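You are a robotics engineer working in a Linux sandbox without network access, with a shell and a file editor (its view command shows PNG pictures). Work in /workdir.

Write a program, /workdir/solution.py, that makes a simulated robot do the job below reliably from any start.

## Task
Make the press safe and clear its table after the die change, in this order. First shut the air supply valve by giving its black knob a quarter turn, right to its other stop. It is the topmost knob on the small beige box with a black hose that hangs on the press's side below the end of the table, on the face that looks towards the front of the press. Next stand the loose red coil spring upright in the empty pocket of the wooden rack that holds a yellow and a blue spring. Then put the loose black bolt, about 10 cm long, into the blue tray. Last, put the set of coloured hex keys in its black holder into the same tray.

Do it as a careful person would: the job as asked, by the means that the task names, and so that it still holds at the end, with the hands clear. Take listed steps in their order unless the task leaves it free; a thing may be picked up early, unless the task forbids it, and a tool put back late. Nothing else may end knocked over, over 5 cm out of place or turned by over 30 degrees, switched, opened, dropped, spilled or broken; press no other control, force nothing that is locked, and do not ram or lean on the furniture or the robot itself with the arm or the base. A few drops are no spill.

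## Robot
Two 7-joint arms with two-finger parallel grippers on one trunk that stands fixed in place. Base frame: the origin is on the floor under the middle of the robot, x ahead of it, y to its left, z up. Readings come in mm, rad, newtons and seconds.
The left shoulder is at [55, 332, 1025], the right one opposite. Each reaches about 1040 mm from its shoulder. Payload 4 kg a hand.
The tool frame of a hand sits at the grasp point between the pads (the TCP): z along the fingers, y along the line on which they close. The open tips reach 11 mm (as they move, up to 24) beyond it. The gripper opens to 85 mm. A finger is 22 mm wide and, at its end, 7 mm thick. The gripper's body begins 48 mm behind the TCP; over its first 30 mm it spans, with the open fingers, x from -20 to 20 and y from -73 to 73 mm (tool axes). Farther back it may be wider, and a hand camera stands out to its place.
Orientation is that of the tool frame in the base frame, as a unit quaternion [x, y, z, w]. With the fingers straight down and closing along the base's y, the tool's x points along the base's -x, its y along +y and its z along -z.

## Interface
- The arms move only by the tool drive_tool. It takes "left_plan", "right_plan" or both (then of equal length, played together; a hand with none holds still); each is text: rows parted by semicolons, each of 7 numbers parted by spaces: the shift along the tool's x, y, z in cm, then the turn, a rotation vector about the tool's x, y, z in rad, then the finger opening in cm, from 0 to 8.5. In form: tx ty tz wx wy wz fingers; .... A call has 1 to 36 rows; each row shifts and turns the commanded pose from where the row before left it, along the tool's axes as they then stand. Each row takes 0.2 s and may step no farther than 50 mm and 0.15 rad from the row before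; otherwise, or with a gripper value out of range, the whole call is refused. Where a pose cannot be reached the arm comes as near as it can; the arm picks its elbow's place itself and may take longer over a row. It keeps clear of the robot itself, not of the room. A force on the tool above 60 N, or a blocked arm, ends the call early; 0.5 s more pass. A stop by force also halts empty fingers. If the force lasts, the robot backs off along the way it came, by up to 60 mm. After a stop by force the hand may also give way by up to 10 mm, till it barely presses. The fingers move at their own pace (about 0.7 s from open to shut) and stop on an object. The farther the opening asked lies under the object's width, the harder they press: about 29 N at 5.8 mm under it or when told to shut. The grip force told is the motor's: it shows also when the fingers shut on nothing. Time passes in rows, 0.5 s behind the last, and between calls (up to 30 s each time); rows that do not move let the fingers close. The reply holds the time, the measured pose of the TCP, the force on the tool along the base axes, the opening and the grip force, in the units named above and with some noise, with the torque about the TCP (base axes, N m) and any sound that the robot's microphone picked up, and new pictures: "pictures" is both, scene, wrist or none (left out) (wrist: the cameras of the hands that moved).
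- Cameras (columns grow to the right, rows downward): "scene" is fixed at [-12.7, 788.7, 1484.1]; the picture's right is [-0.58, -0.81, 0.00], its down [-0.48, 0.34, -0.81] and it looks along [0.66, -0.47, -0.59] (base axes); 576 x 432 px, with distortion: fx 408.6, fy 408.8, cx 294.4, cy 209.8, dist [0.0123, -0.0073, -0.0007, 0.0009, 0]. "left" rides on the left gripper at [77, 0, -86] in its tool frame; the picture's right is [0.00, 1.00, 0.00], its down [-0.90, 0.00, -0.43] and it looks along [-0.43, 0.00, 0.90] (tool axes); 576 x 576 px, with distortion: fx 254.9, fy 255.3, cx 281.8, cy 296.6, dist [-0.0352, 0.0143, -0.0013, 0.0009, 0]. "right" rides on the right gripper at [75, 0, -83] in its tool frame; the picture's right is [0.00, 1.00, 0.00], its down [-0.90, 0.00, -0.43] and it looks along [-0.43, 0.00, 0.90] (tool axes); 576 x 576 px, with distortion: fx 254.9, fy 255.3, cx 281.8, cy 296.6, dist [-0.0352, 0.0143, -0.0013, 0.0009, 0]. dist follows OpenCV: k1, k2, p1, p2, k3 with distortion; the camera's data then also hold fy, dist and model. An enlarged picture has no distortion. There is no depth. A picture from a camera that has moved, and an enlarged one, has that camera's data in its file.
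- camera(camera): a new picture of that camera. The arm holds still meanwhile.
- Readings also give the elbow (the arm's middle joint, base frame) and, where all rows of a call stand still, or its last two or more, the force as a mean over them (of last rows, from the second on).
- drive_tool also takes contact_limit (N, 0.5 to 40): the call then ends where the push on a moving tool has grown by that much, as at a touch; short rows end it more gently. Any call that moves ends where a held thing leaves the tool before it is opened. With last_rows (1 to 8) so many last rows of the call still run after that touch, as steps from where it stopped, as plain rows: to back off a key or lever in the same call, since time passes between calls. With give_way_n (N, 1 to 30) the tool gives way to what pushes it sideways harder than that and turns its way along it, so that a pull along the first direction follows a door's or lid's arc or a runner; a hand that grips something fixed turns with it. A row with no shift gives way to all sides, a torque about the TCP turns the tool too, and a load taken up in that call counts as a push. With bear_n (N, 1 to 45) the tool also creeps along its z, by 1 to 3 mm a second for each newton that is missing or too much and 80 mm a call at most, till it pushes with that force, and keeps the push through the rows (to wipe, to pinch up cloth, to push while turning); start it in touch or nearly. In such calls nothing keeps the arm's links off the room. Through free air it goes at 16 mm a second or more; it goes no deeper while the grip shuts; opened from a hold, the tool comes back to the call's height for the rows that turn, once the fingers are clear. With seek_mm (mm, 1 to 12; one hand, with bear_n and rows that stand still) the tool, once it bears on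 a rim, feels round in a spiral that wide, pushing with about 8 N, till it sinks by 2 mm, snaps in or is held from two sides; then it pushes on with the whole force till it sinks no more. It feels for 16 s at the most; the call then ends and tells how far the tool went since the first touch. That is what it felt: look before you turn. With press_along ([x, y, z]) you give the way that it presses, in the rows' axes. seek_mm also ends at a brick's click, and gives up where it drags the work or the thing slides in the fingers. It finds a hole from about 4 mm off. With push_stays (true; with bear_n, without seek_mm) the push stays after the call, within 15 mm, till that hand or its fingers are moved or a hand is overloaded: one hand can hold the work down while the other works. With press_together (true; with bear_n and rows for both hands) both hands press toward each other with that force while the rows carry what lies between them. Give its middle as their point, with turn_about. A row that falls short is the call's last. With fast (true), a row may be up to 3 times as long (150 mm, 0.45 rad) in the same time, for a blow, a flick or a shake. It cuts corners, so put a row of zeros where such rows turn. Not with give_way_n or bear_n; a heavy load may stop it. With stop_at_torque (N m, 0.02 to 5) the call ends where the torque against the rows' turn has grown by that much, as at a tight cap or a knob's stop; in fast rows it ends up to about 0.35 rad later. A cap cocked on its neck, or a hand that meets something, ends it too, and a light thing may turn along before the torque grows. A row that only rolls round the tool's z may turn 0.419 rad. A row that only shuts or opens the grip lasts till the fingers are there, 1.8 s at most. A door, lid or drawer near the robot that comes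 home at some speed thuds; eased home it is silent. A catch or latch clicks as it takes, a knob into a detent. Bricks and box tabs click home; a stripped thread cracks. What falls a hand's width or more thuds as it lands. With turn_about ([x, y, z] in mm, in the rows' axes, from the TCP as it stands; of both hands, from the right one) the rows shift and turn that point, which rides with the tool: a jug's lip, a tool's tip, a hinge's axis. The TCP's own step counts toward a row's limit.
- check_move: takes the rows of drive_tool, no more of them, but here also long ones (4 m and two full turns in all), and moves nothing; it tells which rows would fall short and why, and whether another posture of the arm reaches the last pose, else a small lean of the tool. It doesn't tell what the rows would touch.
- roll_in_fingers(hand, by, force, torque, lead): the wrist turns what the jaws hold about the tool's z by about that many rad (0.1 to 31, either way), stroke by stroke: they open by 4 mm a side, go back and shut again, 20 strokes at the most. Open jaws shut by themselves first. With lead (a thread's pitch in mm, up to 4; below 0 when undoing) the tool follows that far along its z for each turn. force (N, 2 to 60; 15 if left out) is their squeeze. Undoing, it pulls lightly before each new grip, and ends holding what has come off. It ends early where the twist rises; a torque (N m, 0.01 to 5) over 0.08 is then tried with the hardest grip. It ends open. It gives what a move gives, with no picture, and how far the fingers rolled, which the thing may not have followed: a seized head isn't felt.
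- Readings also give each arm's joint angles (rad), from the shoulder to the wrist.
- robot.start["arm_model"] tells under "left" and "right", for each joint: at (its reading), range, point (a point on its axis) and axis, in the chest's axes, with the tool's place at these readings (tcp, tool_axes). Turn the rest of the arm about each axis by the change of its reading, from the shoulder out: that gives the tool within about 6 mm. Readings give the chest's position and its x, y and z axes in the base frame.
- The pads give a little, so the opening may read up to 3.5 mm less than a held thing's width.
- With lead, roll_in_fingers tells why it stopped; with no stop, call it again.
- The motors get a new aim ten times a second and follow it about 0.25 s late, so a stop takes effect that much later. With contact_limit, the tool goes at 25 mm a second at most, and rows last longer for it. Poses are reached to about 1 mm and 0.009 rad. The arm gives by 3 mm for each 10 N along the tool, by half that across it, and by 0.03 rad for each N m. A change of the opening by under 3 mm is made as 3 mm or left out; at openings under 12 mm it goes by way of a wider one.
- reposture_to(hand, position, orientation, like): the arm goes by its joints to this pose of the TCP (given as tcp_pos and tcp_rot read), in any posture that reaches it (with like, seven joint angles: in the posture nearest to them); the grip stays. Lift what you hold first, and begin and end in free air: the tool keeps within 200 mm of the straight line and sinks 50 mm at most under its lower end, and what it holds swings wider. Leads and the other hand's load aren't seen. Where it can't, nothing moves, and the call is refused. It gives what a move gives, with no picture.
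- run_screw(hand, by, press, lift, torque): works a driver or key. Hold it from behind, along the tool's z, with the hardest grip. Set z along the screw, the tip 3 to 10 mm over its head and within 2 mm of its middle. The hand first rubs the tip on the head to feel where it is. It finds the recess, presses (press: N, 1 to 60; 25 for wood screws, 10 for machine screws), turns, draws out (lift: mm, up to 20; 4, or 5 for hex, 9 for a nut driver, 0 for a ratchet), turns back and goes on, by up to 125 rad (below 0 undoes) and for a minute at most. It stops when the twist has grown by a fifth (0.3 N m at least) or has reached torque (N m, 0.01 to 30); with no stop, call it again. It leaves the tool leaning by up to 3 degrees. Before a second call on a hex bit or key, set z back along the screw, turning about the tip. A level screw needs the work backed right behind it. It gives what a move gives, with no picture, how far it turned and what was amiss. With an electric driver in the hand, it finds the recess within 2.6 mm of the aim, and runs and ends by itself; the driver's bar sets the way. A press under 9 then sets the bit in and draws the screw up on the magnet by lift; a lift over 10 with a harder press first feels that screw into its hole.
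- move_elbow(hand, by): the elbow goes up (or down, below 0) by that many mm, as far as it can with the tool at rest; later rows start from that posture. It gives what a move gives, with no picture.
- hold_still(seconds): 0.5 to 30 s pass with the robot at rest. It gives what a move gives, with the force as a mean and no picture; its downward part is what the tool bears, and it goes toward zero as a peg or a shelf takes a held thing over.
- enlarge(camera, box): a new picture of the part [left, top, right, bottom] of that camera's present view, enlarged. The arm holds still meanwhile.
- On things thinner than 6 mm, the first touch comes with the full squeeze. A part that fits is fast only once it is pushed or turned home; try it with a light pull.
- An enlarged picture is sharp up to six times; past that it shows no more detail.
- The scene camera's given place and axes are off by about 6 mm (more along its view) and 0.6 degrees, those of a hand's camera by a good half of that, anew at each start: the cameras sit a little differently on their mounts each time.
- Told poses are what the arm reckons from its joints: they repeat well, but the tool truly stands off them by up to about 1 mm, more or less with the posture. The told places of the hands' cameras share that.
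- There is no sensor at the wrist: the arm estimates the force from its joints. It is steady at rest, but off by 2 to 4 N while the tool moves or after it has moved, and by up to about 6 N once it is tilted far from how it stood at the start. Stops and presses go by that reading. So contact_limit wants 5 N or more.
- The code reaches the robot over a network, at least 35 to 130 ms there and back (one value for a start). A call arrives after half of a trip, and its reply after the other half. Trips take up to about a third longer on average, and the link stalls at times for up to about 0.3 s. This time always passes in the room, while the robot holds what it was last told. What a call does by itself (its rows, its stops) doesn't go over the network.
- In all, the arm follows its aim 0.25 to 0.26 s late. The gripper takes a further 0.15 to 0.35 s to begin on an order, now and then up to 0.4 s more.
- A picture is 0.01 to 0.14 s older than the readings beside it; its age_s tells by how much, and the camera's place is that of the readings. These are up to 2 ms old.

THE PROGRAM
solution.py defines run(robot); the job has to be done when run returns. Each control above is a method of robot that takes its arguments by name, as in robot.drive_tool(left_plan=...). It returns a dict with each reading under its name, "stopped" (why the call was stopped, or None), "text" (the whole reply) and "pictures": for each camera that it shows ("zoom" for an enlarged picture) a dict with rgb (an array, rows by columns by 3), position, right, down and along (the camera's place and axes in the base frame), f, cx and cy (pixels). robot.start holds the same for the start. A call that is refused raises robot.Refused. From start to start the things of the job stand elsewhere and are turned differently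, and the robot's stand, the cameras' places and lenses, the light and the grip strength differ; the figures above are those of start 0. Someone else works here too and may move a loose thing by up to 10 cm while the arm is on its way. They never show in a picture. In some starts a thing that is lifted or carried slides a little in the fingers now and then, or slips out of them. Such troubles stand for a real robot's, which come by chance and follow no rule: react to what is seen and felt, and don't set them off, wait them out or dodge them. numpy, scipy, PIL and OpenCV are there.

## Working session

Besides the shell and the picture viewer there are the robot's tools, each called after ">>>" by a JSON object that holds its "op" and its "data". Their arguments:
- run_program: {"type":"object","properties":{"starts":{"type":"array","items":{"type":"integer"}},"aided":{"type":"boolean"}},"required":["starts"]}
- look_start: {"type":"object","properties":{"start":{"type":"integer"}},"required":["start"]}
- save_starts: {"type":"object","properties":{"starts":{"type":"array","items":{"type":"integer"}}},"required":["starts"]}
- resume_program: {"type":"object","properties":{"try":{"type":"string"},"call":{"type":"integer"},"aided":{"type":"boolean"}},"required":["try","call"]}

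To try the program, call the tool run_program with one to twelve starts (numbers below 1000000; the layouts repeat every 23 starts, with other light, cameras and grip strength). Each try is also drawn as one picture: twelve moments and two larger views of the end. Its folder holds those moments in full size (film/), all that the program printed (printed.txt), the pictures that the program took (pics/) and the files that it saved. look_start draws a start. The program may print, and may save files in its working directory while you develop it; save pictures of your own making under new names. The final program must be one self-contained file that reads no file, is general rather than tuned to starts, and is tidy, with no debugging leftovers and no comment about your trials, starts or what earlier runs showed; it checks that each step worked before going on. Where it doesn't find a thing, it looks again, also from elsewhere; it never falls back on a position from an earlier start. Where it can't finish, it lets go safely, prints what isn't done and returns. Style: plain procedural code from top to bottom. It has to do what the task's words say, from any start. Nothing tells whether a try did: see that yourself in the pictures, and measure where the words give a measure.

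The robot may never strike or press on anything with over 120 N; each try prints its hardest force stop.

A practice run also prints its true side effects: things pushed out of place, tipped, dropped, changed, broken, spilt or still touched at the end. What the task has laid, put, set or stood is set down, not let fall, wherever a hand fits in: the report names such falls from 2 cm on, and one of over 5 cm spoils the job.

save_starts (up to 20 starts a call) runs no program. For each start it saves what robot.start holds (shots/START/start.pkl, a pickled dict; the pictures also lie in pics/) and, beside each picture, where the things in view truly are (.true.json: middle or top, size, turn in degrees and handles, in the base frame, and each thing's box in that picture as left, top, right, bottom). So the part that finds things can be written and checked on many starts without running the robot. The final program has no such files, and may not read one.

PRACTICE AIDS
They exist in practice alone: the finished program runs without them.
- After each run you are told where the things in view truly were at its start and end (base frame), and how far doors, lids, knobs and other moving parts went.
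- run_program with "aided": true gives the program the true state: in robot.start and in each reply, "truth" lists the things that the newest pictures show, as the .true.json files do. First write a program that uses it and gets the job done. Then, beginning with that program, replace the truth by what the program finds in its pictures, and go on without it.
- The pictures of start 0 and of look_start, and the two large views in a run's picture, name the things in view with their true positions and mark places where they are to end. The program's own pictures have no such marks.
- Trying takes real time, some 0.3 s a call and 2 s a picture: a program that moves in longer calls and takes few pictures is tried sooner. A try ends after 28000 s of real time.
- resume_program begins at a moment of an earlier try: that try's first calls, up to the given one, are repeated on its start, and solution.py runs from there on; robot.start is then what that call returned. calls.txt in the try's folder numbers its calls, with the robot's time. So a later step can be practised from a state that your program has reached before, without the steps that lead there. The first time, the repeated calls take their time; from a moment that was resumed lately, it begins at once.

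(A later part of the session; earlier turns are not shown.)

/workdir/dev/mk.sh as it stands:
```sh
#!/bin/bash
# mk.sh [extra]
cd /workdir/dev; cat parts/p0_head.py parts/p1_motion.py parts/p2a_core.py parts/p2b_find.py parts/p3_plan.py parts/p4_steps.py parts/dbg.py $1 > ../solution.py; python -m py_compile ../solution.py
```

>>> {"op": "run_program", "data": {"starts": [2024,2025,2026,2027,2028,2029,2030,2031,2032,2033,2034,2035]}}

```text
start 2024: the program ran to its end; ended at 275 s after 133 calls; force stops 0; side effects: none; picture: runs/069_start2024/film.png
truly, at the start (base frame, mm): air supply valve middle [504.0, 311.0, 533.0], turned to 45.0 degrees (shut -45.0, open 45.0); die spring middle [848.0, 349.0, 945.0], turned -134.0 degrees; free spring pocket top [831.0, 180.0, 911.0], turned 135.0 degrees; short slot bolt middle [493.0, 515.0, 950.0], turned 121.0 degrees; parts tray middle [706.0, 621.0, 937.0], turned -116.0 degrees; hex key set middle [938.0, 487.0, 914.0], turned 27.0 degrees
truly, at the end (base frame, mm): air supply valve middle [504.0, 311.0, 533.0], turned to -45.0 degrees (shut -45.0, open 45.0); die spring middle [829.0, 179.0, 957.0], turned -116.0 degrees; free spring pocket top [831.0, 180.0, 911.0], turned 135.0 degrees; short slot bolt middle [772.0, 616.0, 954.0], turned 156.0 degrees; parts tray middle [706.0, 621.0, 937.0], turned -116.0 degrees; hex key set middle [678.0, 634.0, 918.0], turned 24.0 degrees
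truly, parts that move: air supply valve turns from -45 (shut) to 45 (open) degrees: 45 at the start, -45 to 45 on the way, -45 at the end

start 2025: the program ran to its end; ended at 406 s after 202 calls; force stops 0; side effects: none; picture: runs/069_start2025/film.png
truly, at the start (base frame, mm): air supply valve middle [626.0, -37.0, 533.0], turned to 45.0 degrees (shut -45.0, open 45.0); die spring middle [885.0, -282.0, 945.0], turned 160.0 degrees; free spring pocket top [765.0, -360.0, 911.0], turned 90.0 degrees; short slot bolt middle [693.0, -98.0, 950.0], turned 54.0 degrees; parts tray middle [983.0, 76.0, 937.0], turned -79.0 degrees; hex key set middle [950.0, -166.0, 914.0], turned -72.0 degrees
truly, at the end (base frame, mm): air supply valve middle [626.0, -37.0, 533.0], turned to -45.0 degrees (shut -45.0, open 45.0); die spring middle [768.0, -360.0, 957.0], turned -163.0 degrees; free spring pocket top [765.0, -360.0, 911.0], turned 90.0 degrees; short slot bolt middle [923.0, 86.0, 954.0], turned 73.0 degrees; parts tray middle [985.0, 75.0, 937.0], turned -78.0 degrees; hex key set middle [1013.0, 93.0, 918.0], turned 33.0 degrees
truly, parts that move: air supply valve turns from -45 (shut) to 45 (open) degrees: 45 at the start, -45 to 45 on the way, -45 at the end

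start 2026: the program ran to its end; ended at 509 s after 258 calls; force stops 0; side effects: none; picture: runs/069_start2026/film.png
truly, at the start (base frame, mm): air supply valve middle [626.0, -86.0, 533.0], turned to 45.0 degrees (shut -45.0, open 45.0); die spring middle [736.0, -232.0, 945.0], turned -11.0 degrees; free spring pocket top [765.0, -410.0, 911.0], turned 90.0 degrees; short slot bolt middle [771.0, -46.0, 950.0], turned -179.0 degrees; parts tray middle [946.0, -2.0, 937.0], turned 17.0 degrees; hex key set middle [990.0, -369.0, 914.0], turned -72.0 degrees
truly, at the end (base frame, mm): air supply valve middle [626.0, -86.0, 533.0], turned to -45.0 degrees (shut -45.0, open 45.0); die spring middle [765.0, -416.0, 957.0], turned -22.0 degrees; free spring pocket top [765.0, -416.0, 911.0], turned 92.0 degrees; short slot bolt middle [905.0, 48.0, 954.0], turned -158.0 degrees; parts tray middle [946.0, -2.0, 937.0], turned 17.0 degrees; hex key set middle [955.0, -31.0, 918.0], turned 18.0 degrees
truly, parts that move: air supply valve turns from -45 (shut) to 45 (open) degrees: 45 at the start, -45 to 45 on the way, -45 at the end

start 2027: the program ran to its end; ended at 429 s after 241 calls; force stops 0; side effects: none; picture: runs/069_start2027/film.png
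truly, at the start (base frame, mm): air supply valve middle [576.0, -87.0, 533.0], turned to 45.0 degrees (shut -45.0, open 45.0); die spring middle [695.0, -492.0, 945.0], turned 69.0 degrees; free spring pocket top [715.0, -410.0, 911.0], turned 90.0 degrees; short slot bolt middle [676.0, -144.0, 950.0], turned 140.0 degrees; parts tray middle [908.0, 12.0, 937.0], turned 4.0 degrees; hex key set middle [896.0, -225.0, 914.0], turned 148.0 degrees
truly, at the end (base frame, mm): air supply valve middle [576.0, -87.0, 533.0], turned to -45.0 degrees (shut -45.0, open 45.0); die spring middle [714.0, -410.0, 957.0], turned 62.0 degrees; free spring pocket top [715.0, -410.0, 911.0], turned 90.0 degrees; short slot bolt middle [882.0, 68.0, 954.0], turned -174.0 degrees; parts tray middle [914.0, 11.0, 937.0], turned 4.0 degrees; hex key set middle [917.0, -19.0, 918.0], turned -175.0 degrees
truly, parts that move: air supply valve turns from -45 (shut) to 45 (open) degrees: 45 at the start, -45 to 45 on the way, -45 at the end

start 2028: the program ran to its end; ended at 499 s after 240 calls; force stops 0; side effects: nut tray was pushed out of place; short slot bolt was let fall 3 cm into its place; picture: runs/069_start2028/film.png
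truly, at the start (base frame, mm): air supply valve middle [626.0, -37.0, 533.0], turned to 45.0 degrees (shut -45.0, open 45.0); die spring middle [721.0, -188.0, 945.0], turned 91.0 degrees; free spring pocket top [765.0, -360.0, 911.0], turned 90.0 degrees; short slot bolt middle [717.0, -56.0, 950.0], turned 50.0 degrees; parts tray middle [914.0, 38.0, 937.0], turned 109.0 degrees; hex key set middle [848.0, -220.0, 914.0], turned 142.0 degrees
truly, at the end (base frame, mm): air supply valve middle [626.0, -37.0, 533.0], turned to -45.0 degrees (shut -45.0, open 45.0); die spring middle [763.0, -359.0, 957.0], turned 77.0 degrees; free spring pocket top [765.0, -360.0, 911.0], turned 90.0 degrees; short slot bolt middle [768.0, -151.0, 916.0], turned -143.0 degrees; parts tray middle [678.0, 338.0, 37.0], turned 9.0 degrees; hex key set middle [848.0, -220.0, 914.0], turned 142.0 degrees
truly, parts that move: air supply valve turns from -45 (shut) to 45 (open) degrees: 45 at the start, -45 to 45 on the way, -45 at the end
Not done: putting the bolt into the tray (could not find the tray).
Not done: putting the hex keys into the tray (it has to wait for the step before).
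Not done: sliding the tray back to its place (could not find the tray).

start 2029: the program ran to its end; ended at 268 s after 124 calls; force stops 0; side effects: none; picture: runs/069_start2029/film.png
truly, at the start (base frame, mm): air supply valve middle [504.0, 311.0, 533.0], turned to 45.0 degrees (shut -45.0, open 45.0); die spring middle [746.0, 210.0, 945.0], turned -7.0 degrees; free spring pocket top [831.0, 180.0, 911.0], turned 135.0 degrees; short slot bolt middle [672.0, 394.0, 950.0], turned 60.0 degrees; parts tray middle [780.0, 680.0, 937.0], turned -48.0 degrees; hex key set middle [943.0, 400.0, 914.0], turned 102.0 degrees
truly, at the end (base frame, mm): air supply valve middle [504.0, 311.0, 533.0], turned to -45.0 degrees (shut -45.0, open 45.0); die spring middle [831.0, 181.0, 957.0], turned 14.0 degrees; free spring pocket top [831.0, 180.0, 911.0], turned 135.0 degrees; short slot bolt middle [720.0, 657.0, 954.0], turned 132.0 degrees; parts tray middle [780.0, 680.0, 937.0], turned -48.0 degrees; hex key set middle [796.0, 710.0, 918.0], turned -118.0 degrees
truly, parts that move: air supply valve turns from -45 (shut) to 45 (open) degrees: 45 at the start, -45 to 45 on the way, -45 at the end

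start 2030: the program ran to its end; ended at 447 s after 207 calls; force stops 0; side effects: none; picture: runs/069_start2030/film.png
truly, at the start (base frame, mm): air supply valve middle [626.0, -87.0, 533.0], turned to 45.0 degrees (shut -45.0, open 45.0); die spring middle [904.0, -312.0, 945.0], turned -83.0 degrees; free spring pocket top [765.0, -410.0, 911.0], turned 90.0 degrees; short slot bolt middle [760.0, 74.0, 950.0], turned 1.0 degrees; parts tray middle [1007.0, -14.0, 937.0], turned -62.0 degrees; hex key set middle [985.0, -222.0, 914.0], turned -94.0 degrees
truly, at the end (base frame, mm): air supply valve middle [626.0, -87.0, 533.0], turned to -45.0 degrees (shut -45.0, open 45.0); die spring middle [765.0, -410.0, 957.0], turned -73.0 degrees; free spring pocket top [765.0, -410.0, 911.0], turned 90.0 degrees; short slot bolt middle [943.0, -20.0, 954.0], turned -1.0 degrees; parts tray middle [1006.0, -13.0, 937.0], turned -62.0 degrees; hex key set middle [1026.0, 12.0, 918.0], turned -132.0 degrees
truly, parts that move: air supply valve turns from -45 (shut) to 45 (open) degrees: 45 at the start, -45 to 45 on the way, -45 at the end

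start 2031: the program ran to its end; ended at 227 s after 109 calls; force stops 0; side effects: none; picture: runs/069_start2031/film.png
truly, at the start (base frame, mm): air supply valve middle [504.0, 311.0, 533.0], turned to 45.0 degrees (shut -45.0, open 45.0); die spring middle [795.0, 403.0, 945.0], turned 36.0 degrees; free spring pocket top [831.0, 180.0, 911.0], turned 135.0 degrees; short slot bolt middle [580.0, 371.0, 950.0], turned 125.0 degrees; parts tray middle [765.0, 702.0, 937.0], turned 66.0 degrees; hex key set middle [761.0, 288.0, 914.0], turned 63.0 degrees
truly, at the end (base frame, mm): air supply valve middle [504.0, 311.0, 533.0], turned to -45.0 degrees (shut -45.0, open 45.0); die spring middle [831.0, 181.0, 957.0], turned 38.0 degrees; free spring pocket top [831.0, 180.0, 911.0], turned 135.0 degrees; short slot bolt middle [812.0, 656.0, 954.0], turned 156.0 degrees; parts tray middle [765.0, 702.0, 937.0], turned 66.0 degrees; hex key set middle [754.0, 709.0, 918.0], turned 36.0 degrees
truly, parts that move: air supply valve turns from -45 (shut) to 45 (open) degrees: 45 at the start, -45 to 45 on the way, -45 at the end

start 2032: the program ran to its end; ended at 544 s after 252 calls; force stops 0; side effects: none; picture: runs/069_start2032/film.png
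truly, at the start (base frame, mm): air supply valve middle [626.0, -37.0, 533.0], turned to 45.0 degrees (shut -45.0, open 45.0); die spring middle [790.0, -248.0, 945.0], turned -91.0 degrees; free spring pocket top [765.0, -360.0, 911.0], turned 90.0 degrees; short slot bolt middle [734.0, -12.0, 950.0], turned 54.0 degrees; parts tray middle [1015.0, 49.0, 937.0], turned 103.0 degrees; hex key set middle [965.0, -285.0, 914.0], turned -104.0 degrees
truly, at the end (base frame, mm): air supply valve middle [626.0, -37.0, 533.0], turned to -45.0 degrees (shut -45.0, open 45.0); die spring middle [764.0, -359.0, 957.0], turned -100.0 degrees; free spring pocket top [765.0, -360.0, 911.0], turned 90.0 degrees; short slot bolt middle [950.0, 54.0, 954.0], turned 85.0 degrees; parts tray middle [1013.0, 47.0, 937.0], turned 105.0 degrees; hex key set middle [1040.0, 68.0, 918.0], turned -145.0 degrees
truly, parts that move: air supply valve turns from -45 (shut) to 45 (open) degrees: 45 at the start, -45 to 45 on the way, -45 at the end

start 2033: the program ran to its end; ended at 406 s after 181 calls; force stops 0; side effects: none; picture: runs/069_start2033/film.png
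truly, at the start (base frame, mm): air supply valve middle [576.0, -137.0, 533.0], turned to 45.0 degrees (shut -45.0, open 45.0); die spring middle [656.0, -294.0, 945.0], turned -2.0 degrees; free spring pocket top [714.0, -460.0, 911.0], turned 90.0 degrees; short slot bolt middle [674.0, 5.0, 950.0], turned -65.0 degrees; parts tray middle [943.0, -48.0, 937.0], turned -40.0 degrees; hex key set middle [818.0, -297.0, 914.0], turned 19.0 degrees
truly, at the end (base frame, mm): air supply valve middle [576.0, -137.0, 533.0], turned to -45.0 degrees (shut -45.0, open 45.0); die spring middle [714.0, -462.0, 957.0], turned -11.0 degrees; free spring pocket top [714.0, -460.0, 911.0], turned 90.0 degrees; short slot bolt middle [886.0, -77.0, 954.0], turned -48.0 degrees; parts tray middle [940.0, -46.0, 937.0], turned -40.0 degrees; hex key set middle [969.0, -31.0, 918.0], turned 0.0 degrees
truly, parts that move: air supply valve turns from -45 (shut) to 45 (open) degrees: 45 at the start, -45 to 45 on the way, -45 at the end

start 2034: the program ran to its end; ended at 271 s after 117 calls; force stops 0; side effects: none; picture: runs/069_start2034/film.png
truly, at the start (base frame, mm): air supply valve middle [504.0, 311.0, 533.0], turned to 45.0 degrees (shut -45.0, open 45.0); die spring middle [814.0, 421.0, 945.0], turned 129.0 degrees; free spring pocket top [831.0, 180.0, 911.0], turned 135.0 degrees; short slot bolt middle [614.0, 461.0, 950.0], turned 6.0 degrees; parts tray middle [758.0, 693.0, 937.0], turned 178.0 degrees; hex key set middle [708.0, 346.0, 914.0], turned -128.0 degrees
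truly, at the end (base frame, mm): air supply valve middle [504.0, 311.0, 533.0], turned to -45.0 degrees (shut -45.0, open 45.0); die spring middle [830.0, 180.0, 957.0], turned 140.0 degrees; free spring pocket top [831.0, 180.0, 911.0], turned 135.0 degrees; short slot bolt middle [782.0, 634.0, 954.0], turned -1.0 degrees; parts tray middle [758.0, 693.0, 937.0], turned 178.0 degrees; hex key set middle [760.0, 709.0, 918.0], turned 178.0 degrees
truly, parts that move: air supply valve turns from -45 (shut) to 45 (open) degrees: 45 at the start, -45 to 45 on the way, -45 at the end

start 2035: the program ran to its end; ended at 435 s after 194 calls; force stops 0; side effects: none; picture: runs/069_start2035/film.png
truly, at the start (base frame, mm): air supply valve middle [676.0, -86.0, 533.0], turned to 45.0 degrees (shut -45.0, open 45.0); die spring middle [753.0, -270.0, 945.0], turned -180.0 degrees; free spring pocket top [815.0, -410.0, 911.0], turned 90.0 degrees; short slot bolt middle [760.0, -9.0, 950.0], turned -171.0 degrees; parts tray middle [941.0, -21.0, 937.0], turned 174.0 degrees; hex key set middle [837.0, -270.0, 914.0], turned 80.0 degrees
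truly, at the end (base frame, mm): air supply valve middle [676.0, -86.0, 533.0], turned to -45.0 degrees (shut -45.0, open 45.0); die spring middle [815.0, -410.0, 957.0], turned 175.0 degrees; free spring pocket top [815.0, -410.0, 911.0], turned 90.0 degrees; short slot bolt middle [918.0, -83.0, 954.0], turned 173.0 degrees; parts tray middle [947.0, -24.0, 937.0], turned 175.0 degrees; hex key set middle [952.0, 5.0, 918.0], turned 5.0 degrees
truly, parts that move: air supply valve turns from -45 (shut) to 45 (open) degrees: 45 at the start, -45 to 45 on the way, -45 at the end
```

View /workdir/runs/069_start2028/film.png

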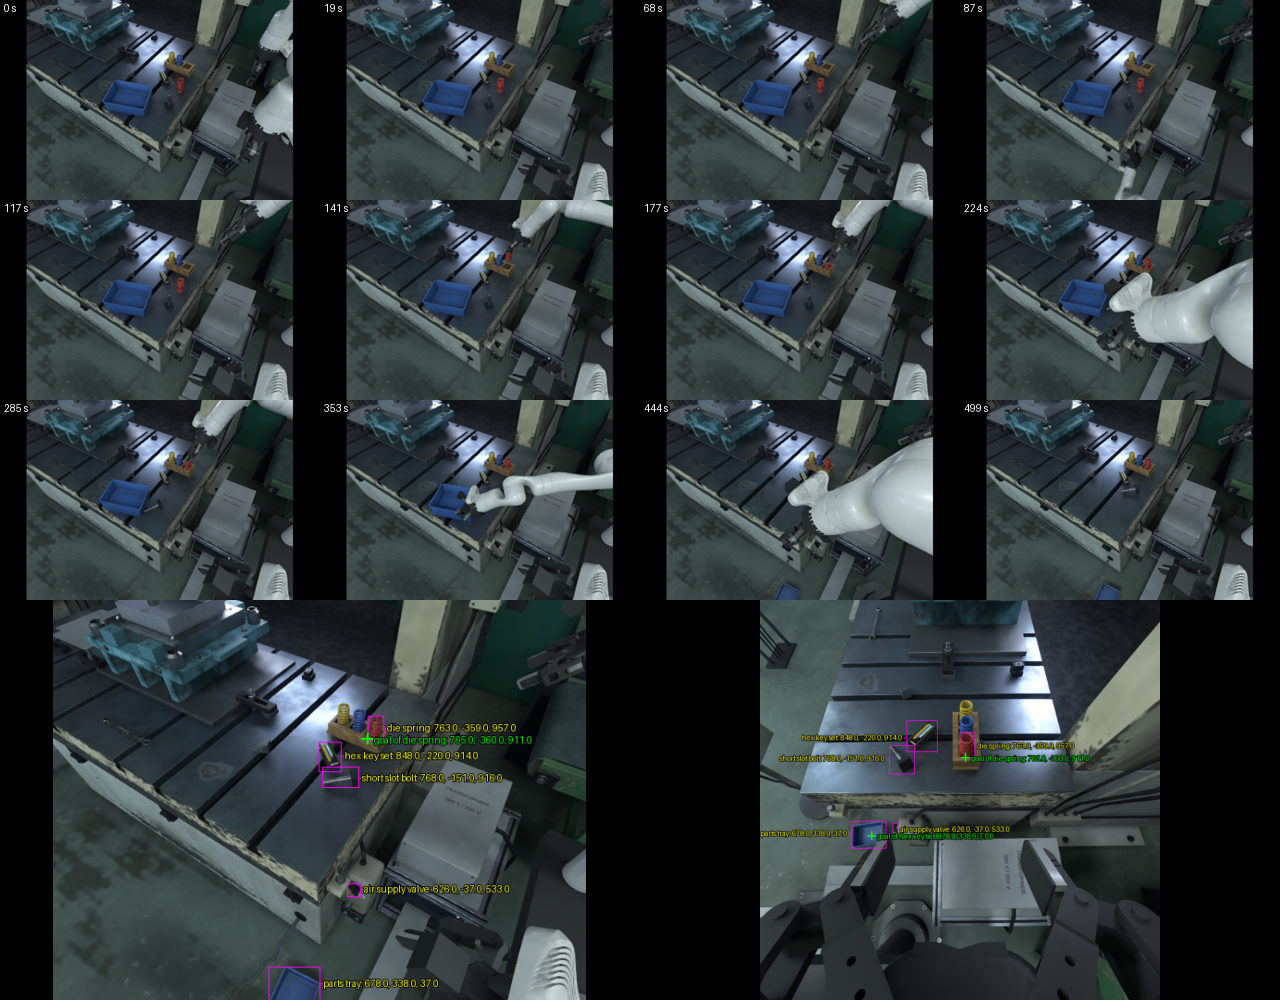

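```bash
cd /workdir/runs/069_start2028; awk '$1>=70{printf "%s:%s:%s ", $1,$2,substr($4,1,3)}' calls.txt; echo; ls pics | grep png | tr '\n' ' '; head -c 600 pics/$(ls pics | grep json | tail -1)
```

```text
70:161.9:rep 71:162.7:dri 72:162.7:cam 73:164.4:dri 74:164.5:cam 75:167.3:dri 76:169.2:dri 77:170.6:dri 78:171.9:dri 79:173.5:dri 80:173.5:cam 81:176.8:rep 82:176.8:cam 83:181.8:dri 84:185.1:rep 85:185.8:dri 86:185.9:cam 87:187.6:dri 88:187.7:cam 89:190.7:dri 90:192.0:dri 91:193.8:dri 92:195.3:dri 93:196.9:dri 94:196.9:cam 95:203.1:rep 96:203.1:cam 97:206.0:rep 98:207.8:rep 99:209.2:dri 100:211.2:rep 101:213.3:rep 102:213.4:cam 103:223.7:rep 104:225.6:rep 105:227.0:dri 106:228.8:rep 107:230.7:rep 108:232.6:rep 109:233.3:dri 110:233.4:cam 111:234.8:dri 112:242.8:rep 113:243.6:dri 114:243.6:cam 115:245.6:dri 116:245.6:cam 117:249.0:dri 118:250.8:dri 119:252.4:dri 120:255.3:dri 121:256.1:dri 122:259.4:dri 123:260.1:dri 124:261.3:dri 125:264.0:dri 126:267.2:dri 127:268.3:dri 128:269.8:dri 129:271.4:dri 130:271.4:cam 131:274.6:rep 132:274.6:cam 133:285.0:dri 134:286.9:rep 135:287.7:dri 136:287.7:cam 137:289.9:dri 138:290.0:cam 139:293.2:dri 140:295.3:dri 141:297.6:dri 142:299.5:dri 143:301.0:dri 144:304.8:dri 145:307.1:dri 146:308.3:dri 147:309.6:dri 148:311.2:dri 149:311.2:cam 150:313.9:rep 151:314.0:cam 152:334.9:dri 153:337.6:rep 154:338.4:dri 155:338.4:cam 156:341.0:dri 157:341.1:cam 158:344.8:dri 159:346.2:dri 160:347.3:dri 161:348.7:dri 162:350.3:dri 163:351.8:dri 164:353.0:dri 165:354.3:dri 166:356.4:dri 167:357.6:dri 168:358.9:dri 169:360.2:dri 170:361.5:dri 171:362.5:dri 172:364.5:dri 173:365.8:dri 174:368.3:dri 175:368.4:cam 176:371.0:rep 177:373.1:rep 178:373.2:cam 179:380.6:dri 180:383.9:rep 181:384.7:dri 182:384.7:cam 183:386.9:dri 184:386.9:cam 185:390.0:dri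 186:391.9:dri 187:393.4:dri 188:395.8:dri 189:395.9:cam 190:399.1:dri 191:399.1:cam 192:403.6:dri 193:405.9:dri 194:408.9:dri 195:410.9:dri 196:412.4:dri 197:413.7:dri 198:413.8:cam 199:419.4:rep 200:419.4:cam 201:424.7:rep 202:424.7:cam 203:428.9:rep 204:429.0:cam 205:432.9:rep 206:434.7:rep 207:436.8:rep 208:439.6:rep 209:439.6:cam 210:443.6:rep 211:445.7:rep 212:448.6:rep 213:450.9:rep 214:450.9:cam 215:453.8:rep 216:453.9:cam 217:457.9:rep 218:457.9:cam 219:461.1:rep 220:461.2:cam 221:465.2:rep 222:465.2:cam 223:468.3:rep 224:469.9:rep 225:472.0:rep 226:474.1:rep 227:474.1:cam 228:477.2:rep 229:479.3:rep 230:481.5:rep 231:483.6:rep 232:483.6:cam 233:486.7:rep 234:486.7:cam 235:490.0:rep 236:490.0:cam 237:493.1:rep 238:494.9:rep 239:497.2:rep 240:498.6:rep 
000_left.png 000_right.png 000_scene.png 010_left.png 012_left.png 015_left.png 016_right.png 019_right.png 021_right.png 026_right.png 039_left.png 041_left.png 051_left.png 062_right.png 067_right.png 069_right.png 075_right.png 084_right.png 086_right.png 091_right.png 093_right.png 100_right.png 103_right.png 107_right.png 110_right.png 116_right.png 119_right.png 125_left.png 134_right.png 139_right.png 141_right.png 157_right.png 159_right.png 164_right.png 166_right.png 178_right.png 180_right.png 185_right.png 187_right.png 206_right.png 210_right.png 214_right.png 216_right.png 222_right.png 224_right.png 231_right.png 234_right.png 236_right.png 238_right.png 243_left.png 249_right.png 251_right.png 253_right.png 255_right.png 257_right.png 263_left.png 268_right.png 270_right.png 272_right.png {"position": [749.2, -461.5, 1289.4], "right": [-0.1895, -0.9819, 0.0037], "down": [-0.9818, 0.1895, 0.0103], "along": [-0.0108, -0.0017, -0.9999], "f": 254.9, "cx": 281.8, "cy": 296.6, "fy": 255.3, "dist": [-0.0352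, 0.0143, -0.0013, 0.0009, 0], "model": "radial", "age_s": 0.045}
```

```bash
cd /workdir/runs/069_start2028/pics; python - <<'EOF'
from PIL import Image,ImageDraw
import glob
ns=(93,100,110,116,119,141,157,159,166,178,180,187,206,210,216,222,224,231)
o=Image.new('RGB',(6*300,3*300))
for i,n in enumerate(ns):
    m=Image.open(glob.glob(f'{n:03d}_*.png')[0]).convert('RGB').resize((300,300)); ImageDraw.Draw(m).text((3,3),str(n),fill='yellow'); o.paste(m,((i%6)*300,(i//6)*300))
o.save('/workdir/dev/t.png')
EOF
cd /workdir/dev; ./mk.sh
```

```text
(no output)
```

View /workdir/dev/t.png

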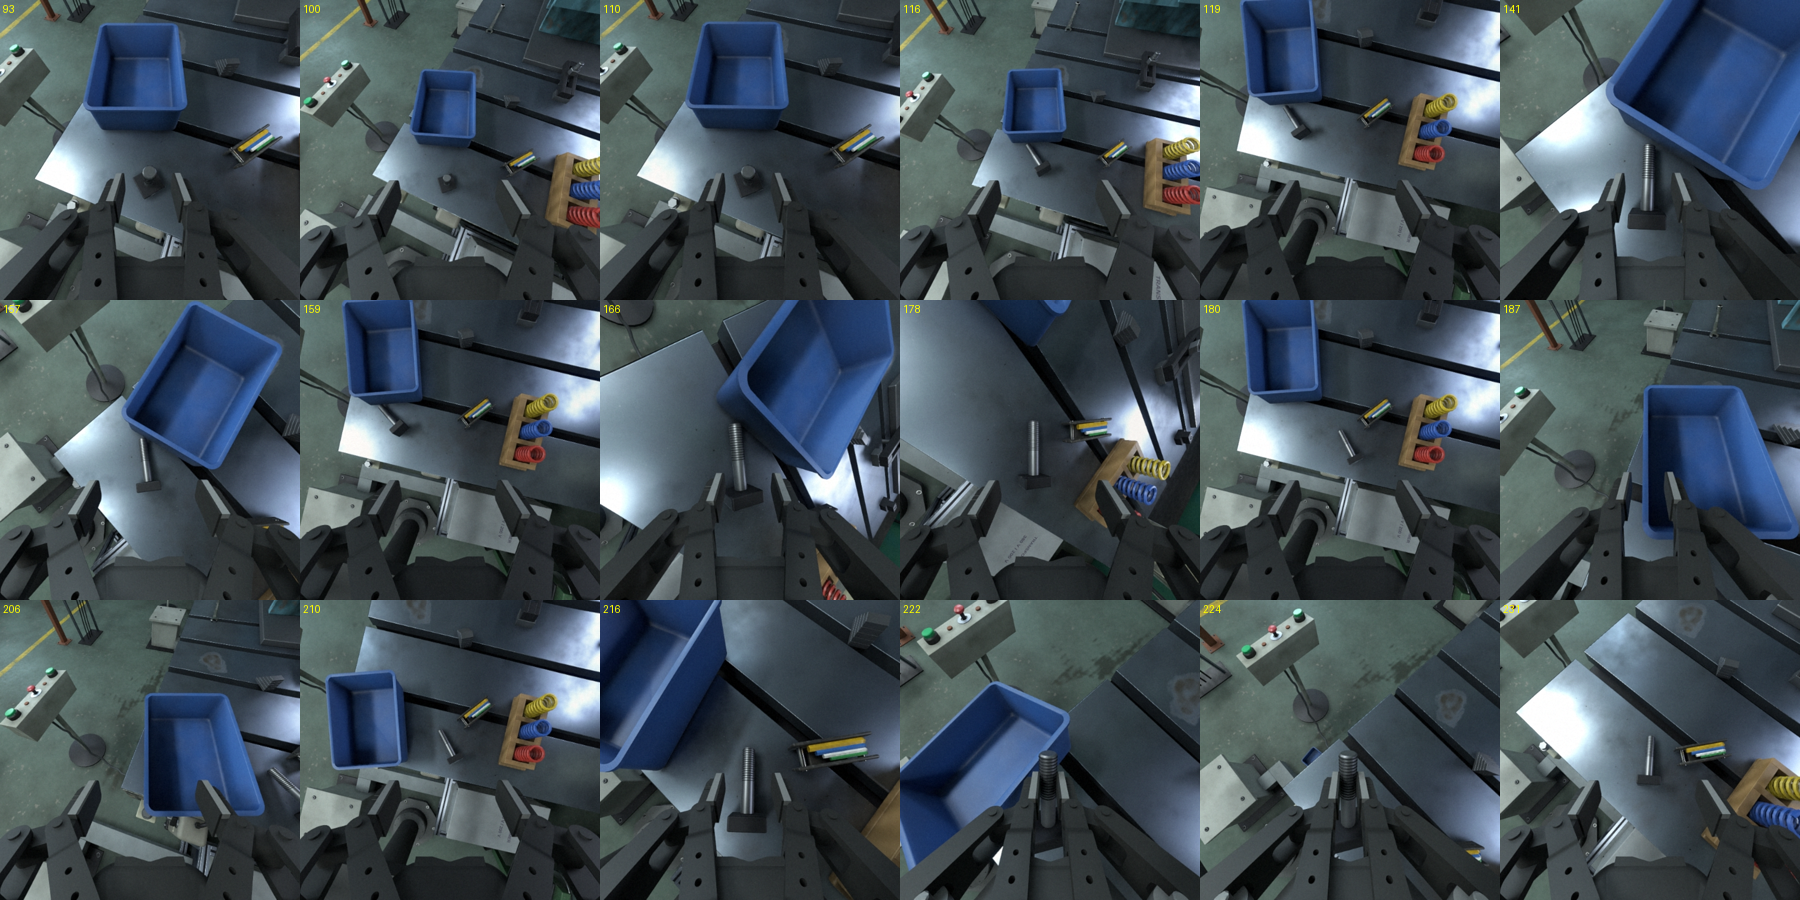

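>>> {"op": "run_program", "data": {"starts": [2028,2026], "aided": true}}

```text
start 2028: the program ran to its end; ended at 297 s after 154 calls; force stops 0; side effects: none; picture: runs/070_start2028/film.png
truly, at the start (base frame, mm): air supply valve middle [626.0, -37.0, 533.0], turned to 45.0 degrees (shut -45.0, open 45.0); die spring middle [721.0, -188.0, 945.0], turned 91.0 degrees; free spring pocket top [765.0, -360.0, 911.0], turned 90.0 degrees; short slot bolt middle [717.0, -56.0, 950.0], turned 50.0 degrees; parts tray middle [914.0, 38.0, 937.0], turned 109.0 degrees; hex key set middle [848.0, -220.0, 914.0], turned 142.0 degrees
truly, at the end (base frame, mm): air supply valve middle [626.0, -37.0, 533.0], turned to -45.0 degrees (shut -45.0, open 45.0); die spring middle [763.0, -360.0, 957.0], turned 62.0 degrees; free spring pocket top [765.0, -360.0, 911.0], turned 90.0 degrees; short slot bolt middle [866.0, -4.0, 954.0], turned 26.0 degrees; parts tray middle [914.0, 39.0, 937.0], turned 110.0 degrees; hex key set middle [949.0, 36.0, 918.0], turned 179.0 degrees
truly, parts that move: air supply valve turns from -45 (shut) to 45 (open) degrees: 45 at the start, -45 to 45 on the way, -45 at the end
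move-spring/r/c2/t30 move-bolt/r/c5/t45 move-tray/r/c3/t45 move-keys/r/c7/t35 move-tray/r/c5/t55

start 2026: the program ran to its end; ended at 412 s after 207 calls; force stops 0; side effects: none; picture: runs/070_start2026/film.png
truly, at the start (base frame, mm): air supply valve middle [626.0, -86.0, 533.0], turned to 45.0 degrees (shut -45.0, open 45.0); die spring middle [736.0, -232.0, 945.0], turned -11.0 degrees; free spring pocket top [765.0, -410.0, 911.0], turned 90.0 degrees; short slot bolt middle [771.0, -46.0, 950.0], turned -179.0 degrees; parts tray middle [946.0, -2.0, 937.0], turned 17.0 degrees; hex key set middle [990.0, -369.0, 914.0], turned -72.0 degrees
truly, at the end (base frame, mm): air supply valve middle [626.0, -86.0, 533.0], turned to -45.0 degrees (shut -45.0, open 45.0); die spring middle [764.0, -410.0, 957.0], turned -27.0 degrees; free spring pocket top [765.0, -410.0, 911.0], turned 90.0 degrees; short slot bolt middle [906.0, 47.0, 954.0], turned -154.0 degrees; parts tray middle [947.0, -3.0, 937.0], turned 17.0 degrees; hex key set middle [956.0, -31.0, 918.0], turned 17.0 degrees
truly, parts that move: air supply valve turns from -45 (shut) to 45 (open) degrees: 45 at the start, -45 to 45 on the way, -45 at the end
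move-spring/r/c2/t30 move-bolt/l/c5/t45 drag-keys/r/c8/t56 move-keys/r/c6/t50 move-tray/l/c4/t50 move-keys/r/c5/t35 move-tray/r/c4/t55
```

```bash
cd /workdir/dev; cat > ../solution.py <<'EOF'
def run(robot):
    r = robot.camera(camera="scene")
    print([(t['name'][:5], t['centre'], t.get('yaw'), t.get('tilt')) for t in r['truth'] if t['name'] in ('parts tray', 'short slot bolt')])
    print({k: v for k, v in robot.start.items() if k.startswith('right_tcp')})
EOF
cd /workdir/runs/069_start2028/pics; python - <<'EOF'
from PIL import Image,ImageDraw
import glob
ns=(210,214,216,222)
o=Image.new('RGB',(4*450,450))
for i,n in enumerate(ns):
    m=Image.open(glob.glob(f'{n:03d}_*.png')[0]).convert('RGB').resize((450,450)); ImageDraw.Draw(m).text((3,3),str(n),fill='yellow'); o.paste(m,(i*450,0))
o.save('/workdir/dev/t.png')
EOF
```

```text
(no output)
```

>>> {"op": "resume_program", "data": {"try": "069_start2028", "call": 187, "aided": true}}

```text
start 2028: the program ran to its end; ended at 394 s after 1 calls; force stops 0; side effects: nut tray was pushed out of place; tbolt is still touched; picture: runs/071_start2028/film.png
truly, at the start (base frame, mm): air supply valve middle [626.0, -37.0, 533.0], turned to 45.0 degrees (shut -45.0, open 45.0); die spring middle [721.0, -188.0, 945.0], turned 91.0 degrees; free spring pocket top [765.0, -360.0, 911.0], turned 90.0 degrees; short slot bolt middle [717.0, -56.0, 950.0], turned 50.0 degrees; parts tray middle [914.0, 38.0, 937.0], turned 109.0 degrees; hex key set middle [848.0, -220.0, 914.0], turned 142.0 degrees
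truly, at the end (base frame, mm): air supply valve middle [626.0, -37.0, 533.0], turned to -45.0 degrees (shut -45.0, open 45.0); die spring middle [763.0, -359.0, 957.0], turned 77.0 degrees; short slot bolt middle [741.0, -168.0, 1004.0], turned 48.0 degrees; parts tray middle [750.0, 42.0, 937.0], turned 108.0 degrees; hex key set middle [848.0, -220.0, 914.0], turned 142.0 degrees; die spring middle [823.0, -360.0, 957.0], turned 90.0 degrees; spring rack middle [823.0, -360.0, 922.0], turned 180.0 degrees; die spring middle [881.0, -360.0, 957.0], turned 90.0 degrees; small step block middle [1056.0, -140.0, 917.0], turned -155.0 degrees; rear heel block middle [1145.0, -300.0, 909.0], turned 180.0 degrees
truly, parts that move: air supply valve turns from -45 (shut) to 45 (open) degrees: 45 at the start, -45 to 45 on the way, -45 at the end
[('short', [741.0, -168.0, 1004.0], 50.0, 87), ('parts', [750.0, 42.0, 937.0], 108.0, 0)]
{'right_tcp_pos': [748.2, -162.3, 1023.9], 'right_tcp_rot': [0.891, 0.338, 0.282, -0.106]}
```

>>> {"op": "resume_program", "data": {"try": "069_start2028", "call": 188, "aided": true}}

```text
start 2028: the program ran to its end; ended at 396 s after 1 calls; force stops 0; side effects: nut tray was pushed out of place; tbolt is still touched; picture: runs/072_start2028/film.png
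truly, at the start (base frame, mm): air supply valve middle [626.0, -37.0, 533.0], turned to 45.0 degrees (shut -45.0, open 45.0); die spring middle [721.0, -188.0, 945.0], turned 91.0 degrees; free spring pocket top [765.0, -360.0, 911.0], turned 90.0 degrees; short slot bolt middle [717.0, -56.0, 950.0], turned 50.0 degrees; parts tray middle [914.0, 38.0, 937.0], turned 109.0 degrees; hex key set middle [848.0, -220.0, 914.0], turned 142.0 degrees
truly, at the end (base frame, mm): air supply valve middle [626.0, -37.0, 533.0], turned to -45.0 degrees (shut -45.0, open 45.0); die spring middle [763.0, -359.0, 957.0], turned 77.0 degrees; free spring pocket top [765.0, -360.0, 911.0], turned 90.0 degrees; short slot bolt middle [792.0, 71.0, 996.0], turned 74.0 degrees; parts tray middle [751.0, 169.0, 932.0], turned 101.0 degrees; hex key set middle [848.0, -220.0, 914.0], turned 142.0 degrees; small step block middle [1056.0, -140.0, 917.0], turned -155.0 degrees; spring rack middle [823.0, -360.0, 922.0], turned 180.0 degrees; die spring middle [881.0, -360.0, 957.0], turned 90.0 degrees
truly, parts that move: air supply valve turns from -45 (shut) to 45 (open) degrees: 45 at the start, -45 to 45 on the way, -45 at the end
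[('short', [792.0, 71.0, 996.0], 74.0, 58), ('parts', [751.0, 165.0, 934.0], 100.0, 23)]
{'right_tcp_pos': [796.0, 76.1, 1025.1], 'right_tcp_rot': [0.873, 0.386, 0.274, -0.12]}
```

```bash
cd /workdir/dev; ls; cat final.sh; cat mk.sh; wc -l parts/*; cat ../solution.py | head
```

```text
a.txt
an.py
avg.pkl
b.txt
c1.py
c2.py
c3.py
c4.py
c5.py
common.py
data.py
ds.py
e1.py
e10.py
e11.py
e12.py
e13.py
e14.py
e2.py
e3.py
e4.py
e5.py
e6.py
e7.py
e8.py
e9.py
ed.py
exp1.py
exp2.py
exp3.py
exp4.py
exp5.py
f1.py
f2.py
f3.py
f4.py
f5.py
f6.py
f7.py
f8.py
f9.py
final.sh
final_v1.py
final_v2.py
final_v3.py
final_v4.py
g1.py
g2.py
g3.py
g4.py
g5.py
g6.py
g7.py
h1.py
h2.py
h3.py
h4.py
k1.py
k2.py
k3.py
k4.py
keysviews.pkl
kin.py
m0.png
m1.png
m2.png
m3.png
m_b.txt
m_k1.txt
m_k2.txt
m_s.txt
mc.py
mc2.py
mc_a.txt
mc_b.txt
mc_fail_3244.pkl
mc_fail_5030.pkl
mc_fail_5053.pkl
mc_fail_6063.pkl
mk.sh
mont.py
mounts.pkl
mounts4.pkl
o1.txt
o2.txt
obs.pkl
off.py
ortho.py
parts
parts_v1
parts_v2
parts_v3
parts_v4
parts_v5
parts_v6
parts_v7
parts_v8
parts_v9
res0.pkl
res1.pkl
s1.py
s2.py
s3.py
s4.py
skip.py
summ.py
t.png
t1.png
t1.py
t10.py
t11.py
t2.png
t2.py
t3.py
t4.py
t5.py
t6.py
t7.py
t8.py
t9.py
t_bolt.png
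t_keys.png
tile.py
truecal.pkl
tumble.py
tune.py
v1.py
v10.py
v11.py
v2.py
v3.py
v4.py
v5.py
v6.py
v7.py
v8.py
v9.py
vant.py
vs.py
x1.py
x2.py
x3.py
x4.py
x5.py
x6.py
x7.py
x8.py
x9.py
xlib.py
#!/bin/bash
cd /workdir/dev; cat parts/p0_head.py parts/p1_motion.py parts/p2a_core.py parts/p2b_find.py parts/p3_plan.py parts/p4_steps.py > ../solution.py; python -m py_compile ../solution.py
#!/bin/bash
# mk.sh [extra]
cd /workdir/dev; cat parts/p0_head.py parts/p1_motion.py parts/p2a_core.py parts/p2b_find.py parts/p3_plan.py parts/p4_steps.py parts/dbg.py $1 > ../solution.py; python -m py_compile ../solution.py
  100 parts/dbg.py
  281 parts/p0_head.py
  250 parts/p1_motion.py
   23 parts/p2_truth.py
  231 parts/p2a_core.py
  167 parts/p2b_find.py
  331 parts/p3_plan.py
  354 parts/p4_steps.py
 1737 total
def run(robot):
    r = robot.camera(camera="scene")
    print([(t['name'][:5], t['centre'], t.get('yaw'), t.get('tilt')) for t in r['truth'] if t['name'] in ('parts tray', 'short slot bolt')])
    print({k: v for k, v in robot.start.items() if k.startswith('right_tcp')})
```

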